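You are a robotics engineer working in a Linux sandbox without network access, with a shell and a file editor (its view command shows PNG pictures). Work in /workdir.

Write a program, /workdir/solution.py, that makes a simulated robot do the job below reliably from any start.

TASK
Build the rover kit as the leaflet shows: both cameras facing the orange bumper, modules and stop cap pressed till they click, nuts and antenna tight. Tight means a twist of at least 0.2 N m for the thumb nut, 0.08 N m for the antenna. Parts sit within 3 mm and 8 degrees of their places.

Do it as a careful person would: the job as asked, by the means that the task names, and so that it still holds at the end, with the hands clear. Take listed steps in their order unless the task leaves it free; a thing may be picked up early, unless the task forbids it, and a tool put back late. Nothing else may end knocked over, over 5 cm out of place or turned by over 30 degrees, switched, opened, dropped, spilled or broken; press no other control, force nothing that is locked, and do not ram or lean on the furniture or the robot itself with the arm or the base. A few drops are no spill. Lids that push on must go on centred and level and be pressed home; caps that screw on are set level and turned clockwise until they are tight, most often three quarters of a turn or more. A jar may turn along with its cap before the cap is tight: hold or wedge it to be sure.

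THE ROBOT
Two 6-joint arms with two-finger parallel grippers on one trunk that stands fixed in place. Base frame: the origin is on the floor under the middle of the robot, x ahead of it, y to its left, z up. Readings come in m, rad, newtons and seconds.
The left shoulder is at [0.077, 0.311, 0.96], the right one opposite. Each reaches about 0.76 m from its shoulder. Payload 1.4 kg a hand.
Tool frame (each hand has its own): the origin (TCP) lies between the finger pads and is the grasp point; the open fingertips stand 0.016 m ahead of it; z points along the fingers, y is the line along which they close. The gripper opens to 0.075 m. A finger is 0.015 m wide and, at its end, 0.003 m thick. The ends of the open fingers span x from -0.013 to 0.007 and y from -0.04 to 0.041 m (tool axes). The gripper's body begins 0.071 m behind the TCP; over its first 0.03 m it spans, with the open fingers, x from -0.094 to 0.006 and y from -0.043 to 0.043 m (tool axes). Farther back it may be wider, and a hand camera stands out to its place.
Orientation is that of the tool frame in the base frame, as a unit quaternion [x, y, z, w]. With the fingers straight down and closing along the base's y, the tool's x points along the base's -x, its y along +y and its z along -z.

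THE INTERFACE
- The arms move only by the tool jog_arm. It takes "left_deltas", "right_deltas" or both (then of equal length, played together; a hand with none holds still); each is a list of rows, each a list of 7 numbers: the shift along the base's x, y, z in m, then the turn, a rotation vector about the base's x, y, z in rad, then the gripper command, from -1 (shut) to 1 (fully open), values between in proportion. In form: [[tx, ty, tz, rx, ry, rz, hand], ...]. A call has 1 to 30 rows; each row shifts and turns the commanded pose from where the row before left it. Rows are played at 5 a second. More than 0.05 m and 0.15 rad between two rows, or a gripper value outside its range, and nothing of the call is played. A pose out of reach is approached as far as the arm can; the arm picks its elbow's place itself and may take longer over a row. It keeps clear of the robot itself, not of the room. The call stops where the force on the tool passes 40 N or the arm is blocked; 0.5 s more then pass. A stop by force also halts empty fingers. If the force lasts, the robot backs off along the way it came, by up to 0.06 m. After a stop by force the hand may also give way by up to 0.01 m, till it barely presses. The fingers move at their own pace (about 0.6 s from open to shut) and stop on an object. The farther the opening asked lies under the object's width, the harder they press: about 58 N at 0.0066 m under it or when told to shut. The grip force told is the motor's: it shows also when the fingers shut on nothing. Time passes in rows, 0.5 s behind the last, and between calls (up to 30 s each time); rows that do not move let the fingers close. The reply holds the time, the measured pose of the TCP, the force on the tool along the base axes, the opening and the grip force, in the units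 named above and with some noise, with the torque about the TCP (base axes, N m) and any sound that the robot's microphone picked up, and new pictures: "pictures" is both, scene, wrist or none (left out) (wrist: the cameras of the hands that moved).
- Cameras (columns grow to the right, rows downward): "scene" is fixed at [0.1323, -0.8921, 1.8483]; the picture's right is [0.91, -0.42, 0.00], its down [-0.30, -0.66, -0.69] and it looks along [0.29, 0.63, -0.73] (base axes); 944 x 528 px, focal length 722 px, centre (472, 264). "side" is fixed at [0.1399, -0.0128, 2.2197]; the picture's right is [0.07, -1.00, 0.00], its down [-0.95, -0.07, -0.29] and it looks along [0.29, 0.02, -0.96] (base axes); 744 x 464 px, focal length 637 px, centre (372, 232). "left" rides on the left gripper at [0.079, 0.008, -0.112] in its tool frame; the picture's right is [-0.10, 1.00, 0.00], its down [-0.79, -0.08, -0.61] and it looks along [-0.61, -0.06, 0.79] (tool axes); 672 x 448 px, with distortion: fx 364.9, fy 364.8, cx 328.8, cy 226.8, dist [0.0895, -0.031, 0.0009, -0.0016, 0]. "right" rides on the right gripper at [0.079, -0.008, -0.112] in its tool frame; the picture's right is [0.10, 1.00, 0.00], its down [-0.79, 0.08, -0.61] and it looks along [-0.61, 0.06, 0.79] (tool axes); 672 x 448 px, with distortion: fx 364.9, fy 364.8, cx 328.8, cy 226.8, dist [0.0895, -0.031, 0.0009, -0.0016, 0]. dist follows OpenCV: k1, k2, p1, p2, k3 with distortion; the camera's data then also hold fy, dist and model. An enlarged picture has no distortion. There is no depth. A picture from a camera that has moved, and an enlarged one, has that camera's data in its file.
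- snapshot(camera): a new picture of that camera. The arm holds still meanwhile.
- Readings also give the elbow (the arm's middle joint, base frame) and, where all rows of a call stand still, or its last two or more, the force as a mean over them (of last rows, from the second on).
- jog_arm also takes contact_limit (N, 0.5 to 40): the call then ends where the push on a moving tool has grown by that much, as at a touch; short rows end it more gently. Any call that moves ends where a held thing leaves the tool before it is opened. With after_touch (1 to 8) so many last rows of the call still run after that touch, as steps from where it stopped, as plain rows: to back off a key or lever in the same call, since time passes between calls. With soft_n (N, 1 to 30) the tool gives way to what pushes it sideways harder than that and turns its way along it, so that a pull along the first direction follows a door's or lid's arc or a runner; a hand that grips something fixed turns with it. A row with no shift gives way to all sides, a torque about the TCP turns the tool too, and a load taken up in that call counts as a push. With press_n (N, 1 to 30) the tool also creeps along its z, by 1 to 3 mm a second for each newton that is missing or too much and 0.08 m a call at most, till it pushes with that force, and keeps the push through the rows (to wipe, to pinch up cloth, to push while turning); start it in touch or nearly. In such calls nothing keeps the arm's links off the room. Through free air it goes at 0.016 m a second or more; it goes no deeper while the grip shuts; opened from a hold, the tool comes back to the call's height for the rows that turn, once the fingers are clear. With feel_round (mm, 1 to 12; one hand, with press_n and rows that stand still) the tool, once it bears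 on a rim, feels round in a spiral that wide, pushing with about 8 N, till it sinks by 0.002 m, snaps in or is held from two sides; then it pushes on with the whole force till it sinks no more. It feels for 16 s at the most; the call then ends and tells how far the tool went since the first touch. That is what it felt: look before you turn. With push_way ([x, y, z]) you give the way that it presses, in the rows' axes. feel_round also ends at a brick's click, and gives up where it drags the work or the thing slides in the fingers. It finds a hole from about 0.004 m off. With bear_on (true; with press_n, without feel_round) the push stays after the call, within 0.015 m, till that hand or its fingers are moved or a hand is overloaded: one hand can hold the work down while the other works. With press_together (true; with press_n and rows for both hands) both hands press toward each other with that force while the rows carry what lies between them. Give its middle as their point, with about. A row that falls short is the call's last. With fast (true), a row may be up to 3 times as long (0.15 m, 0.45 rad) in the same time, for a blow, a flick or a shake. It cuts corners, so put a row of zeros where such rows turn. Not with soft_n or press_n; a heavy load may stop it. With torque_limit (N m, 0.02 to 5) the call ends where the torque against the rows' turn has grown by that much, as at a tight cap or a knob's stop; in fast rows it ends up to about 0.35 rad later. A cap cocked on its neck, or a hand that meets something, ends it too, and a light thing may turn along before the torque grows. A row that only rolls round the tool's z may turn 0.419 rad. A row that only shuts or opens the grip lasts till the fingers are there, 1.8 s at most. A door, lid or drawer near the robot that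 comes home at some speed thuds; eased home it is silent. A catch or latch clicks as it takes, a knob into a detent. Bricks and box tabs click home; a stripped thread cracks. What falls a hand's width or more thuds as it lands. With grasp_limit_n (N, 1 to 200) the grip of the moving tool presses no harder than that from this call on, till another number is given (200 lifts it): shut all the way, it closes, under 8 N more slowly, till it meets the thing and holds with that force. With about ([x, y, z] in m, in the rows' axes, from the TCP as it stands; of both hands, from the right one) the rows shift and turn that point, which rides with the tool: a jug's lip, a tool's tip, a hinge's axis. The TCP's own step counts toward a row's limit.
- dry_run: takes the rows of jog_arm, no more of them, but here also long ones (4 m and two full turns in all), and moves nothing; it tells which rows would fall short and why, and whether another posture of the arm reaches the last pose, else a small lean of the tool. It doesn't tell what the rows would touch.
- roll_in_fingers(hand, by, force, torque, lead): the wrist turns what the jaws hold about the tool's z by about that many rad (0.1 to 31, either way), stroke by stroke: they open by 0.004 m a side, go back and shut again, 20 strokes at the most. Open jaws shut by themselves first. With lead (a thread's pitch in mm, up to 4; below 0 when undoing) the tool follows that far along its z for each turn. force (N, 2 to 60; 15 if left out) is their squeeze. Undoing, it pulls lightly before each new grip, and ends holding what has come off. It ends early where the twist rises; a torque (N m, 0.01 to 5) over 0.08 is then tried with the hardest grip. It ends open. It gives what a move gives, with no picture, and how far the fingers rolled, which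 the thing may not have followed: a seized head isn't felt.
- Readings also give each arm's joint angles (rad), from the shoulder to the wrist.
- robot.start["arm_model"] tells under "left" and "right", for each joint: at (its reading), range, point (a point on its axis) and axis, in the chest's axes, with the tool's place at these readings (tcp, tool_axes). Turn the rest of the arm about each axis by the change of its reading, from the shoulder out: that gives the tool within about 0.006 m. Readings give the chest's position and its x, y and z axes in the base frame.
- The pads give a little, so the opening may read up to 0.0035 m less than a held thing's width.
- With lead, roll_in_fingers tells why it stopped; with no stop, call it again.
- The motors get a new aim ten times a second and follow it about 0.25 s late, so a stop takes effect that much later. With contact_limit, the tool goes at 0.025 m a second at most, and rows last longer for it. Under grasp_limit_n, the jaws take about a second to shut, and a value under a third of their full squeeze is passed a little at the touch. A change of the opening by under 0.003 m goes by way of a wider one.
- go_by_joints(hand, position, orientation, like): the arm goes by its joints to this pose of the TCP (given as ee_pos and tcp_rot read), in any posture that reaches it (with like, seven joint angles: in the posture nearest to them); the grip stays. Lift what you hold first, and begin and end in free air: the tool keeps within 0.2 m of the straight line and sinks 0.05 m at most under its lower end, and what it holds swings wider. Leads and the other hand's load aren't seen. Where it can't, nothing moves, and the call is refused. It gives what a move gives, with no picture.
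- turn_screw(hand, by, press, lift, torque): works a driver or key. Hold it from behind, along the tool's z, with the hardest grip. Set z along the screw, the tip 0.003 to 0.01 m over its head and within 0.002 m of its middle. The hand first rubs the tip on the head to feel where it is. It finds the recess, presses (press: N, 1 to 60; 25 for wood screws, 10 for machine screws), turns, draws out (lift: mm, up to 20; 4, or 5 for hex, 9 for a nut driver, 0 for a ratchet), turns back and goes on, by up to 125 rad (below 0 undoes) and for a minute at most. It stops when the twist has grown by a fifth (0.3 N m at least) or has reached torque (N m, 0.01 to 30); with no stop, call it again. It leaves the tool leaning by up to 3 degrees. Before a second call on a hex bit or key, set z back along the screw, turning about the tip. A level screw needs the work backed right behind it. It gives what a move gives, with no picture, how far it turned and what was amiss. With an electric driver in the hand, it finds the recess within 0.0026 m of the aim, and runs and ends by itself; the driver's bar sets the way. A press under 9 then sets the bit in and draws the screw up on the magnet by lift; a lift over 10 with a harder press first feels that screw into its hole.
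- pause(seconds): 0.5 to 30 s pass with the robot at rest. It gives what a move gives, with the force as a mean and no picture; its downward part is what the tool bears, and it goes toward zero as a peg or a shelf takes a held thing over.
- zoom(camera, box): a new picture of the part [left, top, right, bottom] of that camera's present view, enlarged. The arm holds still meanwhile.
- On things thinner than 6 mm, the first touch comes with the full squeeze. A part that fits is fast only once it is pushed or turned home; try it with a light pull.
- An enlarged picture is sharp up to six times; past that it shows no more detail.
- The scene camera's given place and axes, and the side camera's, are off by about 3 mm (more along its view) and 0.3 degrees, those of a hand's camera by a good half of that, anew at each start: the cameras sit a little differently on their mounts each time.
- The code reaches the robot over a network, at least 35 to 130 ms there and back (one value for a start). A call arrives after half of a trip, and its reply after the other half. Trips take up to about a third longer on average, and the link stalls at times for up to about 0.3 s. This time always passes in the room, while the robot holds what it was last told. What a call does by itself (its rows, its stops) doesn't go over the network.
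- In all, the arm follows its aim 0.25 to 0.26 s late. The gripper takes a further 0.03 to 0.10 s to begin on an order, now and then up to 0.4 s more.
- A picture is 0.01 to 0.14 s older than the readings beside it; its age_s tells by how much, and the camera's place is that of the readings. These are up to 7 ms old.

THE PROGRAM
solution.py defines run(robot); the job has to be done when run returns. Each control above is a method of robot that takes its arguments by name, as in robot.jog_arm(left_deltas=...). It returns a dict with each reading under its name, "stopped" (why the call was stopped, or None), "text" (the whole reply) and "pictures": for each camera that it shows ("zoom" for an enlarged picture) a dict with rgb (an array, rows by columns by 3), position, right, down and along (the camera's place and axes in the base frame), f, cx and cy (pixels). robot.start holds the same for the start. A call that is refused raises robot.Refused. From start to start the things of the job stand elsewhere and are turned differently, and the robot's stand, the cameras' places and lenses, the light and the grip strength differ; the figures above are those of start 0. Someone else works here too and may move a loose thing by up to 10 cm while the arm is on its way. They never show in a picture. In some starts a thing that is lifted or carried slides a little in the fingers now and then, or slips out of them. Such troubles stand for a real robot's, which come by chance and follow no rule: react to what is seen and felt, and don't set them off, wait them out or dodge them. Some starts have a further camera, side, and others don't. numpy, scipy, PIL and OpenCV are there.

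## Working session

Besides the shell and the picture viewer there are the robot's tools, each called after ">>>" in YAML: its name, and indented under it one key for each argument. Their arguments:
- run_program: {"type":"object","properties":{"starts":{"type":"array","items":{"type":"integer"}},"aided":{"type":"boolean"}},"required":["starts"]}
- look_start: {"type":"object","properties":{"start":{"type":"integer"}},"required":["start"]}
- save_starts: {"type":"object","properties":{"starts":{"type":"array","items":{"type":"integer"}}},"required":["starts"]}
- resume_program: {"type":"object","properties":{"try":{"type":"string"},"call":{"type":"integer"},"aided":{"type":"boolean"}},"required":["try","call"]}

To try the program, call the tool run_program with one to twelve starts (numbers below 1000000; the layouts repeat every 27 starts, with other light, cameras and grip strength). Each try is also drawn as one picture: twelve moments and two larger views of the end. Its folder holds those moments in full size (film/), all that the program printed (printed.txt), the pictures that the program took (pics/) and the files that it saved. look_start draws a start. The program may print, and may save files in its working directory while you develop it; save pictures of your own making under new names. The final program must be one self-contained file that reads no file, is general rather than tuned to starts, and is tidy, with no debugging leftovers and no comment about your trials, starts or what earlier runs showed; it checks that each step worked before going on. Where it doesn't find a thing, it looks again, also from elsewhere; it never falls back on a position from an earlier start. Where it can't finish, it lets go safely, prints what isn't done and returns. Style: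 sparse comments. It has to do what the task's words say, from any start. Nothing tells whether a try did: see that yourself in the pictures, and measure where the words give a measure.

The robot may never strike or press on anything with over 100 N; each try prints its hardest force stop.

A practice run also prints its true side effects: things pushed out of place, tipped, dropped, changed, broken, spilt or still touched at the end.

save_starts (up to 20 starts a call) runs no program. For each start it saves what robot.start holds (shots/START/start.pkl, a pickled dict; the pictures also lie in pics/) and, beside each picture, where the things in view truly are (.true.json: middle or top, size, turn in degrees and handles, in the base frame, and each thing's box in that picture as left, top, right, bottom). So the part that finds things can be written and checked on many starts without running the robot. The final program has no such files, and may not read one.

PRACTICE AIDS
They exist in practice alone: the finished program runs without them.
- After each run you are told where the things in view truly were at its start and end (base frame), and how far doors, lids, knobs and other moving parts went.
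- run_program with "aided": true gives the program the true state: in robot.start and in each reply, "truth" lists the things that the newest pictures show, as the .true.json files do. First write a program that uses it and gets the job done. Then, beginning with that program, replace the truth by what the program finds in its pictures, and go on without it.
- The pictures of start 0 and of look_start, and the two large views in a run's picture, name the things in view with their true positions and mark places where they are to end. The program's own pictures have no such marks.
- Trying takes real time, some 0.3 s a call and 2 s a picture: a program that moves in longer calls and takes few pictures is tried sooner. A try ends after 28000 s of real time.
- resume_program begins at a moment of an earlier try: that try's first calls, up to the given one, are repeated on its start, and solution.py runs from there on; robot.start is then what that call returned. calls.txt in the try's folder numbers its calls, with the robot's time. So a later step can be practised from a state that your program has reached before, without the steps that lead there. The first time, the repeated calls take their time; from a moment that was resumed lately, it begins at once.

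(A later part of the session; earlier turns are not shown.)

```bash
cd /workdir; cat src/a_geom.py src/b_models.py
```

```text
"""Builds the rover kit: edge models are fitted to the pictures, and parts are set by sight and by feel."""
from functools import cached_property, lru_cache

import cv2
import numpy as np
from scipy.sparse.csgraph import dijkstra
from scipy.spatial import ConvexHull
from scipy.spatial.distance import cdist
from scipy.spatial.transform import Rotation

MM = 0.001
DEG = np.pi / 180
UP = np.array([0.0, 0.0, 1.0])
BENCH = 0.74


# ---------------------------------------------------------------- poses

def turn(v):
    x, y, z = v
    a = np.sqrt(x * x + y * y + z * z)
    K = np.array([[0, -z, y], [z, 0, -x], [-y, x, 0]])
    if a < 1e-9:
        return np.eye(3) + K
    return np.eye(3) + np.sin(a) / a * K + (1 - np.cos(a)) / a ** 2 * K @ K


def rotvec(R):
    return Rotation.from_matrix(R).as_rotvec()


def pose(p=(0, 0, 0), R=None):
    T = np.eye(4)
    T[:3, 3] = p
    if R is not None:
        T[:3, :3] = R
    return T


def flat(x, y, z, yaw=0.0):
    return pose((x, y, z), turn((0, 0, yaw)))


def inv(T):
    return pose(-T[:3, :3].T @ T[:3, 3], T[:3, :3].T)


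def twist(d):
    return pose(d[:3], turn(d[3:]))


def untwist(T):
    return np.r_[T[:3, 3], rotvec(T[:3, :3])]


def apply(T, P):
    return np.asarray(P) @ T[:3, :3].T + T[:3, 3]


def shifted(T, d):
    return pose(T[:3, 3] + d, T[:3, :3])


def swung(T, centre, v):
    """T turned by the rotation vector v about a point."""
    return pose(centre, turn(v)) @ pose(-np.asarray(centre)) @ T


def between(A, B, s):
    return pose(A[:3, 3] + s * (B[:3, 3] - A[:3, 3]), turn(s * rotvec(B[:3, :3] @ A[:3, :3].T)) @ A[:3, :3])


def yaw_of(T):
    return np.arctan2(T[1, 0] - T[0, 1], T[0, 0] + T[1, 1])


def lean_of(T):
    return np.arccos(np.clip(T[2, 2], -1, 1))


def wrap(a, period=2 * np.pi):
    return (a + period / 2) % period - period / 2


def unit(v):
    return v / np.maximum(np.linalg.norm(v, axis=-1, keepdims=True), 1e-12)


def spread(side, up, lean, yaw):
    """Standard deviations of a pose, from mm and degrees."""
    return np.array([side * MM, side * MM, up * MM, lean * DEG, lean * DEG, yaw * DEG])


def adjoint(T):
    A = np.zeros((6, 6))
    A[:3, :3] = A[3:, 3:] = T[:3, :3]
    A[:3, 3:] = np.cross(T[:3, 3], T[:3, :3].T).T
    return A


class Frame:
    def __init__(self, local=None, parent=None):
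        self.local = np.eye(4) if local is None else local
        self.parent = parent
        self.gain = np.eye(6)

    @property
    def T(self):
        return self.local if self.parent is None else self.parent.T @ self.local

    def chain(self):
        return [self] + (self.parent.chain() if self.parent else [])

    def put(self, T):
        self.local = T if self.parent is None else inv(self.parent.T) @ T

    def nudge(self, d):
        self.local = self.local @ twist(d)


class Body(Frame):
    def __init__(self, name, model, local=None, parent=None):
        super().__init__(local, parent)
        self.name, self.model = name, model


class Belief:
    """One joint Gaussian over the errors of all frames: cameras, arms and parts."""

    def __init__(self):
        self.frames, self.P = [], np.zeros((0, 0))

    def at(self, frame):
        if frame not in self.frames:
            self.frames.append(frame)
            self.P = np.pad(self.P, (0, 6))
        i = 6 * self.frames.index(frame)
        return slice(i, i + 6)

    def loosen(self, frame, sigma, keep=1.0, axes=None):
        s = self.at(frame)
        self.P[s] *= keep
        self.P[:, s] *= keep
        A = np.diag(sigma) if axes is None else adjoint(inv(frame.T) @ axes) * sigma
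        self.P[s, s] += A @ A.T

    def relative(self, frame, other):
        """Maps the errors of all frames to that of one frame as seen from another."""
        A, back = np.zeros((6, len(self.P))), inv(frame.T)
        for sign, end in ((1, frame), (-1, other)):
            for f in end.chain() if end else []:
                if f in self.frames:
                    A[:, self.at(f)] += sign * adjoint(back @ f.T) @ f.gain
        return A

    def doubt(self, frame, other):
        A = self.relative(frame, other)
        return np.sqrt(np.maximum(np.diag(A @ self.P @ A.T), 0))

    def attach(self, frame, parent):
        s, A, T = self.at(frame), self.relative(frame, parent), frame.T
        self.P[s] = A @ self.P
        self.P[:, s] = self.P @ A.T
        frame.parent = parent
        frame.put(T)

    def nudge(self, step):
        for frame, d in zip(self.frames, step.reshape(-1, 6)):
            frame.nudge(d)

    def know(self, frame, local, sigma):
        """Takes in that the frame has this place on its parent, within sigma along its own axes."""
        s = self.at(frame)
        K = self.P[:, s] @ np.linalg.inv(self.P[s, s] + np.diag(sigma ** 2))
        self.nudge(K @ untwist(inv(frame.local) @ local))
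        self.P = self.P - K @ self.P[s]
        self.P = (self.P + self.P.T) / 2

    def save(self):
        return self.P.copy(), [(f, dict(vars(f))) for f in self.frames]

    def restore(self, saved):
        self.P, self.frames = saved[0].copy(), [f for f, _ in saved[1]]
        for f, state in saved[1]:
            vars(f).update(state)


# ---------------------------------------------------------------- models (given in mm)

class Solid:
    def __init__(self, corners, colour):
        self.corners = np.asarray(corners, float) * MM
        hull = ConvexHull(self.corners)
        self.planes = hull.equations[np.unique(hull.equations.round(6), axis=0, return_index=True)[1]]
        self.rims = [np.delete(face, k) for i, face in enumerate(hull.simplices) for k, j in enumerate(hull.neighbors[i])
                     if i < j and hull.equations[i, :3] @ hull.equations[j, :3] < 0.9999]
        self.middle = (self.corners.min(0) + self.corners.max(0)) / 2
        self.radius = np.linalg.norm(self.corners - self.middle, axis=1).max()
        self.tone = np.full(3, np.nan) if colour is None else tone_of(np.array(colour, np.float32))


def tone_of(rgb):
    return np.log(rgb.astype(np.float32) + 14)


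class Model:
    """Convex solids that hide things, with the edges that a camera may see."""

    def __init__(self):
        self.solids, self.cones = [], []
        self.points, self.ways = np.zeros((0, 3)), np.zeros((0, 3))

    def hull(self, corners, colour):
        self.solids.append(Solid(corners, colour))
        self.corners = np.vstack([s.corners for s in self.solids])
        self.middle = (self.corners.min(0) + self.corners.max(0)) / 2
        self.radius = np.linalg.norm(self.corners - self.middle, axis=1).max()
        return self

    @cached_property
    def skin(self):
        """Points along the edges of the solids."""
        lines = [s.corners[pair] for s in self.solids for pair in s.rims]
        points = np.vstack([np.linspace(a, b, int(np.linalg.norm(b - a) / (3.5 * MM)) + 2) for a, b in lines])
        return points[np.unique(np.round(points / (2.5 * MM)), axis=0, return_index=True)[1]]

    def distance(self, points, most):
        points = points[np.all((points > self.corners.min(0) - most) & (points < self.corners.max(0) + most), 1)]
        for s in self.solids if len(points) else []:
            near = points[((points - s.middle) ** 2).sum(1) < (s.radius + max(most, 0)) ** 2]
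            if len(near):
                most = min(most, (near @ s.planes[:, :3].T + s.planes[:, 3]).max(1).min())
        return most

    def edge(self, points, ways):
        self.points = np.vstack([self.points, points * MM])
        self.ways = np.vstack([self.ways, unit(ways)])

    def line(self, a, b):
        a, b = np.array(a, float), np.array(b, float)
        n = max(1, int(np.linalg.norm(b - a) / 2 - 0.3))
        self.edge(a + (np.arange(n)[:, None] + 1) / (n + 1) * (b - a), np.tile(b - a, (n, 1)))

    def loop(self, corners):
        for a, b in zip(corners, corners[1:] + corners[:1]):
            self.line(a, b)

    def arc(self, x, y, z, r, start=0, end=360):
        n = max(16, int(r * (end - start) * DEG / 2))
        a = (start + (np.arange(n) + 0.5) / n * (end - start)) * DEG
        c, s = np.cos(a), np.sin(a)
        self.edge(np.c_[x + r * c, y + r * s, z + 0 * a], np.c_[-s, c, 0 * a])

    def lens(self, x, y, z, r):
        a = np.linspace(0, 2 * np.pi, max(16, int(np.pi * r)), endpoint=False)
        self.edge(np.c_[x + r * np.cos(a), y + 0 * a, z + r * np.sin(a)], np.c_[-np.sin(a), 0 * a, np.cos(a)])

    def prism(self, outline, low, high, colour, edges='lhs'):
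        for mark, z in (('l', low), ('h', high)):
            if mark in edges:
                self.loop([(x, y, z) for x, y in outline])
        if 's' in edges:
            for x, y in outline:
                self.line((x, y, low), (x, y, high))
        return self.hull([(x, y, z) for x, y in outline for z in (low, high)], colour)

    def box(self, x, y, long, wide, low, high, colour, edges='lhs'):
        return self.prism(oblong(x, y, long, wide), low, high, colour, edges)

    def tray(self, x, y, long, wide, wall, low, high, colour):
        for s in (-1, 1):
            self.box(x + s * (long - wall) / 2, y, wall, wide, low, high, colour, '')
            self.box(x, y + s * (wide - wall) / 2, long, wall, low, high, colour, '')
        for less in (0, 2 * wall):
            for z in (low, high):
                self.loop([(a, b, z) for a, b in oblong(x, y, long - less, wide - less)])
        for a, b in oblong(x, y, long, wide):
            self.line((a, b, low), (a, b, high))
        return self

    def drum(self, x, y, r, low, high, colour, edges='lhs', top=None):
        top = r if top is None else top
        a = np.arange(0, 2 * np.pi, np.pi / (24 if r > 40 else 10))
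        for mark, z, radius in (('l', low, r), ('h', high, top)):
            if mark in edges:
                self.arc(x, y, z, radius)
        if 's' in edges:
            self.cones.append(np.array([x, y, r, top, low, high]) * MM)
        return self.hull(np.vstack([np.c_[x + k * np.cos(a), y + k * np.sin(a), z + 0 * a]
                                    for k, z in ((r, low), (top, high))]), colour)

    def outline(self, eye):
        """Edge points and directions, with the silhouettes of round solids as seen from eye."""
        points, ways = [self.points], [self.ways]
        for x, y, r, top, low, high in self.cones:
            n = max(1, int((high - low) / (2 * MM) - 0.3))
            s = (np.arange(n) + 1) / (n + 1)
            at_eye = r + (top - r) * (eye[2] - low) / (high - low)
            c = at_eye / max(np.hypot(eye[0] - x, eye[1] - y), 1e-9)
            if abs(c) < 1:
                for side in (-1, 1):
                    a = np.arctan2(eye[1] - y, eye[0] - x) + side * np.arccos(c)
                    A = np.array([x + r * np.cos(a), y + r * np.sin(a), low])
                    B = np.array([x + top * np.cos(a), y + top * np.sin(a), high])
                    points.append(A + s[:, None] * (B - A))
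                    ways.append(np.tile(unit(B - A), (n, 1)))
        return np.vstack(points), np.vstack(ways)


def oblong(x, y, long, wide):
    return [(x + a * long / 2, y + b * wide / 2) for a, b in ((-1, -1), (1, -1), (1, 1), (-1, 1))]


def cast(bodies, eye, rays, inset=0.0):
    """Distance to the first solid along each ray, its tone and its number (-1: none)."""
    depth = np.full(len(rays), np.inf)
    tone = np.full((len(rays), 3), np.nan)
    which = np.full(len(rays), -1)
    for b, body in enumerate(bodies):
        T = body.T
        o, local = (eye - T[:3, 3]) @ T[:3, :3], rays @ T[:3, :3]
        m = body.model.middle - o
        if not np.any(m @ m - (local @ m) ** 2 < body.model.radius ** 2):
            continue
        for s, solid in enumerate(body.model.solids):
            m = solid.middle - o
            k = np.flatnonzero(m @ m - (local @ m) ** 2 < solid.radius ** 2)
            if not len(k):
                continue
            rate = local[k] @ solid.planes[:, :3].T
            rate[np.abs(rate) < 1e-12] = 1e-12
            t = -(solid.planes[:, :3] @ o + solid.planes[:, 3] + inset) / rate
            enter, leave = np.where(rate < 0, t, -np.inf).max(1), np.where(rate > 0, t, np.inf).min(1)
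            hit = (enter < leave) & (enter > 0) & (enter < depth[k])
            k = k[hit]
            depth[k], tone[k], which[k] = enter[hit], solid.tone, 100 * b + s
    return depth, tone, which


def clearance(movers, others, most=0.02):
    """The least distance between two sets of bodies, up to most."""
    others = [(b.model, b.T) for b in others]
    for body in movers:
        a, back = body.model, inv(body.T)
        for b, T in others:
            T = back @ T
            if np.linalg.norm(apply(T, b.middle) - a.middle) < a.radius + b.radius + most:
                most = b.distance(apply(inv(T), a.skin), most)
                if b.radius < 0.25:
                    most = a.distance(apply(T, b.skin), most)
    return most


BLACK, SLATE, WOOD, GREEN = (44, 46, 42), (81, 86, 81), (166, 140, 87), (140, 155, 125)
BRASS, ORANGE, BLUE, RED = (135, 105, 28), (175, 95, 30), (38, 68, 125), (155, 47, 38)
YELLOW, LEAF, WHITE, FINGER = (185, 160, 33), (52, 110, 63), (185, 190, 172), (52, 53, 47)
SILVER = (150, 154, 139)

POSTS = ((-74, -22), (74, -22), (0, 78))
POST_TOP = 160
MASS = {'driver': 0.035, 'battery': 0.105, 'short spacer': 0.012, 'plywood deck': 0.135, 'stereo camera': 0.075, 'computer': 0.08,
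        'long spacer': 0.02, 'top deck': 0.17, 'nut': 0.03, 'stop cap': 0.01, 'lidar': 0.08, 'antenna': 0.015, 'mast': 0.03}


def base_model():
    m = Model().drum(0, 0, 97.5, 16.4, 48.3, BLACK).tray(0, -35, 77, 45.4, 2.9, 48.3, 58.5, BLACK)
    m.box(0, 30, 31.3, 7.4, 48.3, 56.2, BLACK)
    rim = [(100.5 * np.cos(a), 100.5 * np.sin(a)) for a in np.linspace(-152, -28, 13) * DEG]
    m.prism(rim, 20.1, 40.5, ORANGE, '')
    for z in (20.1, 40.5):
        m.arc(0, 0, z, 100.5, -152, -28)
    for x, y in rim[::12]:
        m.line((x, y, 20.1), (x, y, 40.5))
    for x, y in POSTS:
        m.drum(x, y, 3.93, 48.3, 144, None, 's').drum(x, y, 3.8, 144, 157.5, None, 's')
        m.drum(x, y, 3.8, 157.5, POST_TOP, None, 'h', 2.5)
    return m


def deck_model(colour):
    m = Model().prism([(99.9 * np.cos(a), 99.9 * np.sin(a)) for a in (np.arange(8) + 0.5) * np.pi / 4], 0.1, 4.7, colour, 'lh')
    for x, y in POSTS:
        m.arc(x, y, 4.7, 4.6)
    return m


def kit_models():
    ply = deck_model(WOOD).tray(0, 20, 84, 58, 2.9, 4.7, 16.7, BLACK).box(0, -63.8, 23.4, 7.6, 4.7, 11.6, BLACK)
    top = deck_model(SLATE).drum(0, -40, 13.8, 4.7, 15.7, BLACK).drum(0, 26, 6.9, 4.7, 12, BLACK)
    top.tray(-46, 40, 21.5, 21.5, 2.9, 4.7, 22.4, BLACK)
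    top.drum(46, 40, 4.8, 4.7, 8.4, BRASS).drum(46, 40, 2.35, 8.4, 16, BRASS, 'hs')
    short, long = Model().drum(0, 0, 8.85, 0, 36, BLUE), Model().drum(0, 0, 8.85, 0, 50, None)
    short.arc(0, 0, 36, 4.3)
    long.arc(0, 0, 50, 4.3)
    nut = Model().drum(0, 0, 7.75, 0, 5.6, BRASS, 'ls').drum(0, 0, 12.6, 5.6, 16, BRASS)
    nut.arc(0, 0, 16, 3.9)
    stereo = Model().box(0, 0, 87.4, 23.4, 0.3, 25.7, SILVER).box(0, -12, 82, 0.6, 3.8, 22.2, BLACK, '')
    stereo.loop([(x, -12.3, z) for x, z in oblong(0, 13, 82, 18.4)])
    for x, r in ((-29.2, 6), (0, 3.3), (29.2, 6)):
        stereo.lens(x, -12.7, 13, r)
    mast = Model().box(0, 0, 13.4, 13.4, 0, 83, None, 'ls').box(0, 0, 39.4, 21.5, 83, 100.5, WHITE)
    mast.lens(0, -11.5, 91.5, 6.5)
    antenna = Model().drum(0, 0, 8.2, 0, 10.6, BRASS).drum(0, 0, 8.2, 10.6, 34, BLACK, 's')
    antenna.drum(0, 0, 8.2, 34, 39.5, BLACK, 's', 4.9).drum(0, 0, 4.9, 39.5, 87.5, BLACK, 'hs', 3.7)
    lidar = Model().drum(0, 0, 26.7, 0, 20, BLACK).drum(0, 0, 23.8, 20, 29.7, BLACK, 's').drum(0, 0, 25.2, 29.7, 36.1, BLUE)
    return {
        'base': base_model(), 'plywood deck': ply, 'top deck': top, 'short spacer': short, 'long spacer': long,
        'nut': nut, 'stereo camera': stereo, 'mast': mast, 'antenna': antenna, 'lidar': lidar,
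        'battery': Model().box(0, 0, 68, 36, 1, 25, YELLOW),
        'computer': Model().box(0, 0, 74.2, 48.2, 0.9, 25.1, LEAF),
        'driver': Model().box(0, 0, 49.4, 33.4, 0.3, 15.5, RED).box(0, 0, 26, 22, 15.5, 25, None, ''),
        'stop cap': Model().drum(0, 0, 10.6, 0, 11.8, YELLOW, 'ls').drum(0, 0, 14.6, 11.8, 20.5, RED),
        'rack': Model().box(0, 0, 374.3, 51.6, 0, 8, WOOD).tray(161.5, 0, 20.5, 20.5, 3, 8, 22.5, WOOD),
        'bars': Model().box(-45, 0, 9, 118, 0, 16, None, '').box(45, 0, 9, 118, 0, 16, None, ''),
    }


@lru_cache(None)
def gripper_model(opening, tips=True):
    m = Model()
    for s in (-1, 1):
        def at(x, y, z):
            return x, s * (opening / MM / 2 + y), z
        waist = [at(x, y, -12) for x in (7, -31) for y in (1, 7)]
        root = [at(x, y, -42) for x in (7, -60) for y in (2.3, 19.5)]
        if tips:
            m.hull([at(x, y, 16.5) for x in (7, -6) for y in (0, 3)] + waist, FINGER)
        m.hull(waist + root, FINGER)
        m.hull(root + [at(x, y, z) for x in (7, -94) for y in (3, 27) for z in (-54, -72)], FINGER)
    m.box(-44, 0, 102, 87, -87, -64, FINGER, '').drum(-44, 0, 29, -215, -87, FINGER, '')
    return m.box(30, 0, 100, 26, -130, -120, FINGER, '').box(91, 0, 22, 40, -139, -114, FINGER, '')
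```

>>> run_program:
  starts: [0,3,7]

```text
start 0: the program ran to its end; ended at 526 s after 332 calls; force stops 0; side effects: rv nut0 is still touched; picture: runs/012_start0/film.png
truly, at the start (base frame, m): rover base middle [0.635, 0.035, 0.82], turned -88.0 degrees; short spacer middle [0.468, 0.217, 0.766], turned -91.0 degrees; long spacer middle [0.466, 0.083, 0.773], turned -91.0 degrees; short spacer middle [0.467, 0.173, 0.766], turned -91.0 degrees; long spacer middle [0.465, 0.038, 0.773], turned -91.0 degrees; short spacer middle [0.466, 0.128, 0.766], turned -91.0 degrees; long spacer middle [0.464, -0.007, 0.773], turned -91.0 degrees; plywood deck middle [0.694, 0.268, 0.764], turned -87.0 degrees; top deck middle [0.677, -0.204, 0.767], turned -89.0 degrees; rover battery middle [0.482, 0.305, 0.753], turned -94.0 degrees; rover computer middle [0.611, 0.434, 0.753], turned -78.0 degrees; camera mast middle [0.462, -0.105, 0.799], turned -91.0 degrees; motor driver middle [0.517, 0.421, 0.752], turned -72.0 degrees; stereo camera middle [0.451, -0.23, 0.753], turned -113.0 degrees; thumb nut middle [0.466, -0.328, 0.748], turned 163.0 degrees; thumb nut middle [0.514, -0.376, 0.748], turned -170.0 degrees
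truly, at the end (base frame, m): rover base middle [0.604, 0.039, 0.82], turned -51.0 degrees; short spacer middle [0.665, 0.089, 0.808], turned -52.0 degrees; long spacer middle [0.665, 0.088, 0.856], turned -82.0 degrees; short spacer middle [0.633, -0.032, 0.808], turned -57.0 degrees; long spacer middle [0.634, -0.032, 0.856], turned -82.0 degrees; short spacer middle [0.541, 0.083, 0.808], turned -36.0 degrees; long spacer middle [0.541, 0.082, 0.856], turned -78.0 degrees; plywood deck middle [0.604, 0.04, 0.834], turned -51.0 degrees; top deck middle [0.603, 0.039, 0.892], turned -51.0 degrees; rover battery middle [0.577, 0.017, 0.803], turned -51.0 degrees; rover computer middle [0.619, 0.053, 0.844], turned -51.0 degrees; camera mast middle [0.462, -0.105, 0.799], turned -91.0 degrees; motor driver middle [0.627, 0.058, 0.803], turned -50.0 degrees; stereo camera middle [0.554, 0.0, 0.845], turned -51.0 degrees; thumb nut middle [0.634, -0.032, 0.911], turned -169.0 degrees; thumb nut middle [0.514, -0.376, 0.748], turned -170.0 degrees
.1 -0.1 0.2 w 39.8
318/510   track v[318] x1 nut 0.79/65 | moved 0.3 -0.1 -0.0 0.0 0.0 0.0
319/512     r move n 3 err -0.1 -1.8 -0.5 0.1 0.2 -0.2 w 39.8
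320/512     r move n 1 err 0.0 -1.4 0.5 0.0 0.2 -0.3 w 39.8
321/514     r move n 3 err -1.7 0.4 0.5 0.0 0.2 0.0 w 39.8
322/514     r move n 1 err 2.1 0.1 1.3 -0.2 -0.2 0.3 w 39.8
323/515     r move n 1 err 0.2 0.2 -0.5 -0.0 -0.1 0.0 w 39.8
324/516     r grip w 23.9 57.6
325/517     r move n 4 err -0.4 -0.0 0.3 0.2 -0.0 -0.4 w 23.9
326/522     r move n 15 err 1.1 -1.8 -1.4 -0.1 -0.1 -0.0 w 23.9
328/522   track v[327, 328] x1 base 0.74/61 nut 0.76/95 | moved -2.6 1.3 0.1 -0.1 0.4 0.1 | off -1.5 -0.5 32.7 -0.2 0.3 0.1
329/525     r move n 3 err -1.2 0.6 -1.8 -0.2 0.1 0.0 w 23.9
331/525   track v[330, 331] x1 base 0.76/61 nut 0.75/95 | moved -0.7 -0.9 -1.9 -0.1 0.2 0.0 | off -1.9 -0.3 16.2 -0.3 0.4 0.0
332/526     r move n 1 err 0.0 0.1 -0.9 0.1 0.1 0.1 w 23.9
332/526 ==== checkpoint end
332/526 wall {'jog_arm': 626, 'zoom': 165} cpu 136

start 3: the program ran to its end; ended at 601 s after 363 calls; force stops 0; side effects: rv nut0 is still touched; picture: runs/012_start3/film.png
truly, at the start (base frame, m): rover base middle [0.625, 0.051, 0.82], turned -93.0 degrees; short spacer middle [0.467, 0.232, 0.766], turned -89.0 degrees; long spacer middle [0.47, 0.097, 0.773], turned -89.0 degrees; short spacer middle [0.468, 0.187, 0.766], turned -89.0 degrees; long spacer middle [0.471, 0.052, 0.773], turned -89.0 degrees; short spacer middle [0.469, 0.142, 0.766], turned -89.0 degrees; long spacer middle [0.472, 0.007, 0.773], turned -89.0 degrees; plywood deck middle [0.653, 0.268, 0.764], turned -89.0 degrees; top deck middle [0.665, -0.175, 0.767], turned -87.0 degrees; rover battery middle [0.457, 0.317, 0.753], turned -103.0 degrees; rover computer middle [0.63, 0.423, 0.753], turned -74.0 degrees; camera mast middle [0.475, -0.091, 0.799], turned -89.0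 degrees; motor driver middle [0.489, 0.416, 0.752], turned -75.0 degrees; stereo camera middle [0.442, -0.197, 0.753], turned -85.0 degrees; thumb nut middle [0.45, -0.287, 0.748], turned 143.0 degrees; thumb nut middle [0.538, -0.323, 0.748], turned -168.0 degrees
truly, at the end (base frame, m): rover base middle [0.609, 0.038, 0.82], turned -55.0 degrees; short spacer middle [0.674, 0.082, 0.808], turned -56.0 degrees; long spacer middle [0.674, 0.082, 0.856], turned -82.0 degrees; short spacer middle [0.634, -0.035, 0.808], turned -60.0 degrees; long spacer middle [0.634, -0.035, 0.856], turned -80.0 degrees; short spacer middle [0.549, 0.086, 0.808], turned -40.0 degrees; long spacer middle [0.549, 0.085, 0.856], turned -77.0 degrees; plywood deck middle [0.609, 0.038, 0.834], turned -55.0 degrees; top deck middle [0.609, 0.037, 0.892], turned -55.0 degrees; rover battery middle [0.581, 0.018, 0.803], turned -55.0 degrees; rover computer middle [0.626, 0.049, 0.844], turned -54.0 degrees; camera mast middle [0.475, -0.09, 0.799], turned -89.0 degrees; motor driver middle [0.634, 0.055, 0.803], turned -55.0 degrees; stereo camera middle [0.557, 0.001, 0.845], turned -55.0 degrees; thumb nut middle [0.633, -0.036, 0.909], turned 166.0 degrees; thumb nut middle [0.538, -0.323, 0.748], turned -168.0 degrees
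.4s
349/584     r move n 15 err -0.4 2.1 0.3 0.4 -0.0 0.1 w 39.9
350/584   track v[350] x1 nut 0.80/66 | moved -0.1 -0.2 -0.0 -0.0 0.0 -0.0
351/586     r move n 3 err -0.1 -0.8 -0.1 0.2 -0.1 -0.1 w 39.9
352/587     r move n 3 err 0.8 -1.6 1.0 -0.1 -0.2 -0.1 w 39.9
353/588     r move n 1 err 1.1 0.1 0.6 0.1 -0.3 0.1 w 39.9
354/589     r grip w 24.5 59.9
355/590     r move n 4 err -1.2 0.5 0.1 -0.0 0.4 0.1 w 24.5
356/593     l move n 5 err 0.5 -0.7 1.0 0.3 -0.3 0.1 w 25.8
357/597     r move n 14 err -1.3 -1.3 -2.3 -0.2 0.3 -0.1 w 24.5
359/597   track v[358, 359] x1 base 0.76/62 nut 0.76/103 | moved -0.2 -0.0 0.4 0.1 0.1 -0.1 | off -1.6 -1.5 32.1 -0.1 0.4 -0.2
360/599     r move n 3 err -0.2 -0.8 -1.4 -0.0 0.3 -0.2 w 24.5
362/599   track v[361, 362] x1 base 0.77/63 nut 0.77/102 | moved -0.5 -0.2 0.2 -0.0 -0.2 -0.1 | off -0.8 -1.0 18.7 -0.1 0.1 -0.2
363/601     r move n 1 err 0.0 -0.4 -3.2 -0.2 0.3 -0.1 w 24.5
363/601 ==== checkpoint end
363/601 wall {'jog_arm': 688, 'zoom': 205} cpu 153

start 7: the program ran to its end; ended at 535 s after 350 calls; force stops 0; side effects: rv nut0 is still touched; picture: runs/012_start7/film.png
truly, at the start (base frame, m): rover base middle [0.628, 0.05, 0.82], turned -88.0 degrees; short spacer middle [0.459, 0.208, 0.766], turned -89.0 degrees; long spacer middle [0.462, 0.074, 0.773], turned -89.0 degrees; short spacer middle [0.46, 0.163, 0.766], turned -89.0 degrees; long spacer middle [0.463, 0.029, 0.773], turned -89.0 degrees; short spacer middle [0.461, 0.119, 0.766], turned -89.0 degrees; long spacer middle [0.463, -0.016, 0.773], turned -89.0 degrees; plywood deck middle [0.668, 0.268, 0.764], turned -94.0 degrees; top deck middle [0.669, -0.18, 0.767], turned -100.0 degrees; rover battery middle [0.5, 0.301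, 0.753], turned -74.0 degrees; rover computer middle [0.662, 0.432, 0.753], turned -111.0 degrees; camera mast middle [0.465, -0.114, 0.799], turned -89.0 degrees; motor driver middle [0.555, 0.434, 0.752], turned -63.0 degrees; stereo camera middle [0.473, -0.207, 0.753], turned -105.0 degrees; thumb nut middle [0.432, -0.307, 0.748], turned 179.0 degrees; thumb nut middle [0.665, -0.329, 0.748], turned 160.0 degrees
truly, at the end (base frame, m): rover base middle [0.6, 0.038, 0.82], turned -53.0 degrees; short spacer middle [0.663, 0.085, 0.808], turned -53.0 degrees; long spacer middle [0.663, 0.085, 0.856], turned -91.0 degrees; short spacer middle [0.628, -0.034, 0.808], turned -32.0 degrees; long spacer middle [0.628, -0.034, 0.856], turned -67.0 degrees; short spacer middle [0.538, 0.084, 0.808], turned -36.0 degrees; long spacer middle [0.538, 0.084, 0.856], turned -75.0 degrees; plywood deck middle [0.6, 0.038, 0.834], turned -53.0 degrees; top deck middle [0.6, 0.038, 0.892], turned -53.0 degrees; rover battery middle [0.572, 0.017, 0.803], turned -52.0 degrees; rover computer middle [0.617, 0.051, 0.844], turned -53.0 degrees; camera mast middle [0.465, -0.115, 0.799], turned -89.0 degrees; motor driver middle [0.624, 0.056, 0.802], turned -53.0 degrees; stereo camera middle [0.549, 0.0, 0.844], turned -52.0 degrees; thumb nut middle [0.626, -0.034, 0.908], turned -155.0 degrees; thumb nut middle [0.665, -0.329, 0.748], turned 160.0 degrees
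0.3 -0.7 -0.0 0.3 0.2 | off -0.2 -0.3 -0.1 0.0 0.0 0.2
337/515 ==== checkpoint nut0
337/515 PLAN nut 1.00 right tilt 44 head -1 0.1s
338/522     r move n 18 err -0.4 0.7 -0.0 0.3 -0.2 0.4 w 39.6
339/522   track v[339] x1 nut 0.80/66 | moved 0.1 0.8 -0.0 -0.0 0.0 -0.0
340/524     r move n 2 err -1.0 -0.1 -0.1 0.2 -0.1 0.1 w 39.6
341/525     r move n 3 err 0.4 0.3 -0.2 0.3 0.4 0.1 w 39.6
342/526     r grip w 25.0 49.9
343/527     r move n 4 err -0.2 -0.1 0.5 -0.0 -0.0 -0.0 w 25.0
344/531     r move n 15 err -0.2 -0.9 -0.7 -0.5 -0.0 -0.4 w 25.0
346/531   track v[345, 346] x1 base 0.78/60 nut 0.78/98 | moved -1.1 -0.9 0.8 -0.2 0.4 0.1 | off -1.4 -2.0 34.1 -0.7 0.3 -0.3
347/534     r move n 3 err -0.7 0.4 0.9 -0.0 0.1 0.1 w 25.0
349/534   track v[348, 349] x1 base 0.80/61 nut 0.79/97 | moved -0.8 -0.1 -1.2 0.0 0.1 0.1 | off -1.5 0.3 19.6 -0.0 0.2 0.2
350/535     r move n 1 err -0.3 0.1 -2.1 -0.1 0.1 -0.1 w 25.0
350/535 ==== checkpoint end
350/535 wall {'jog_arm': 635, 'zoom': 182} cpu 138
```

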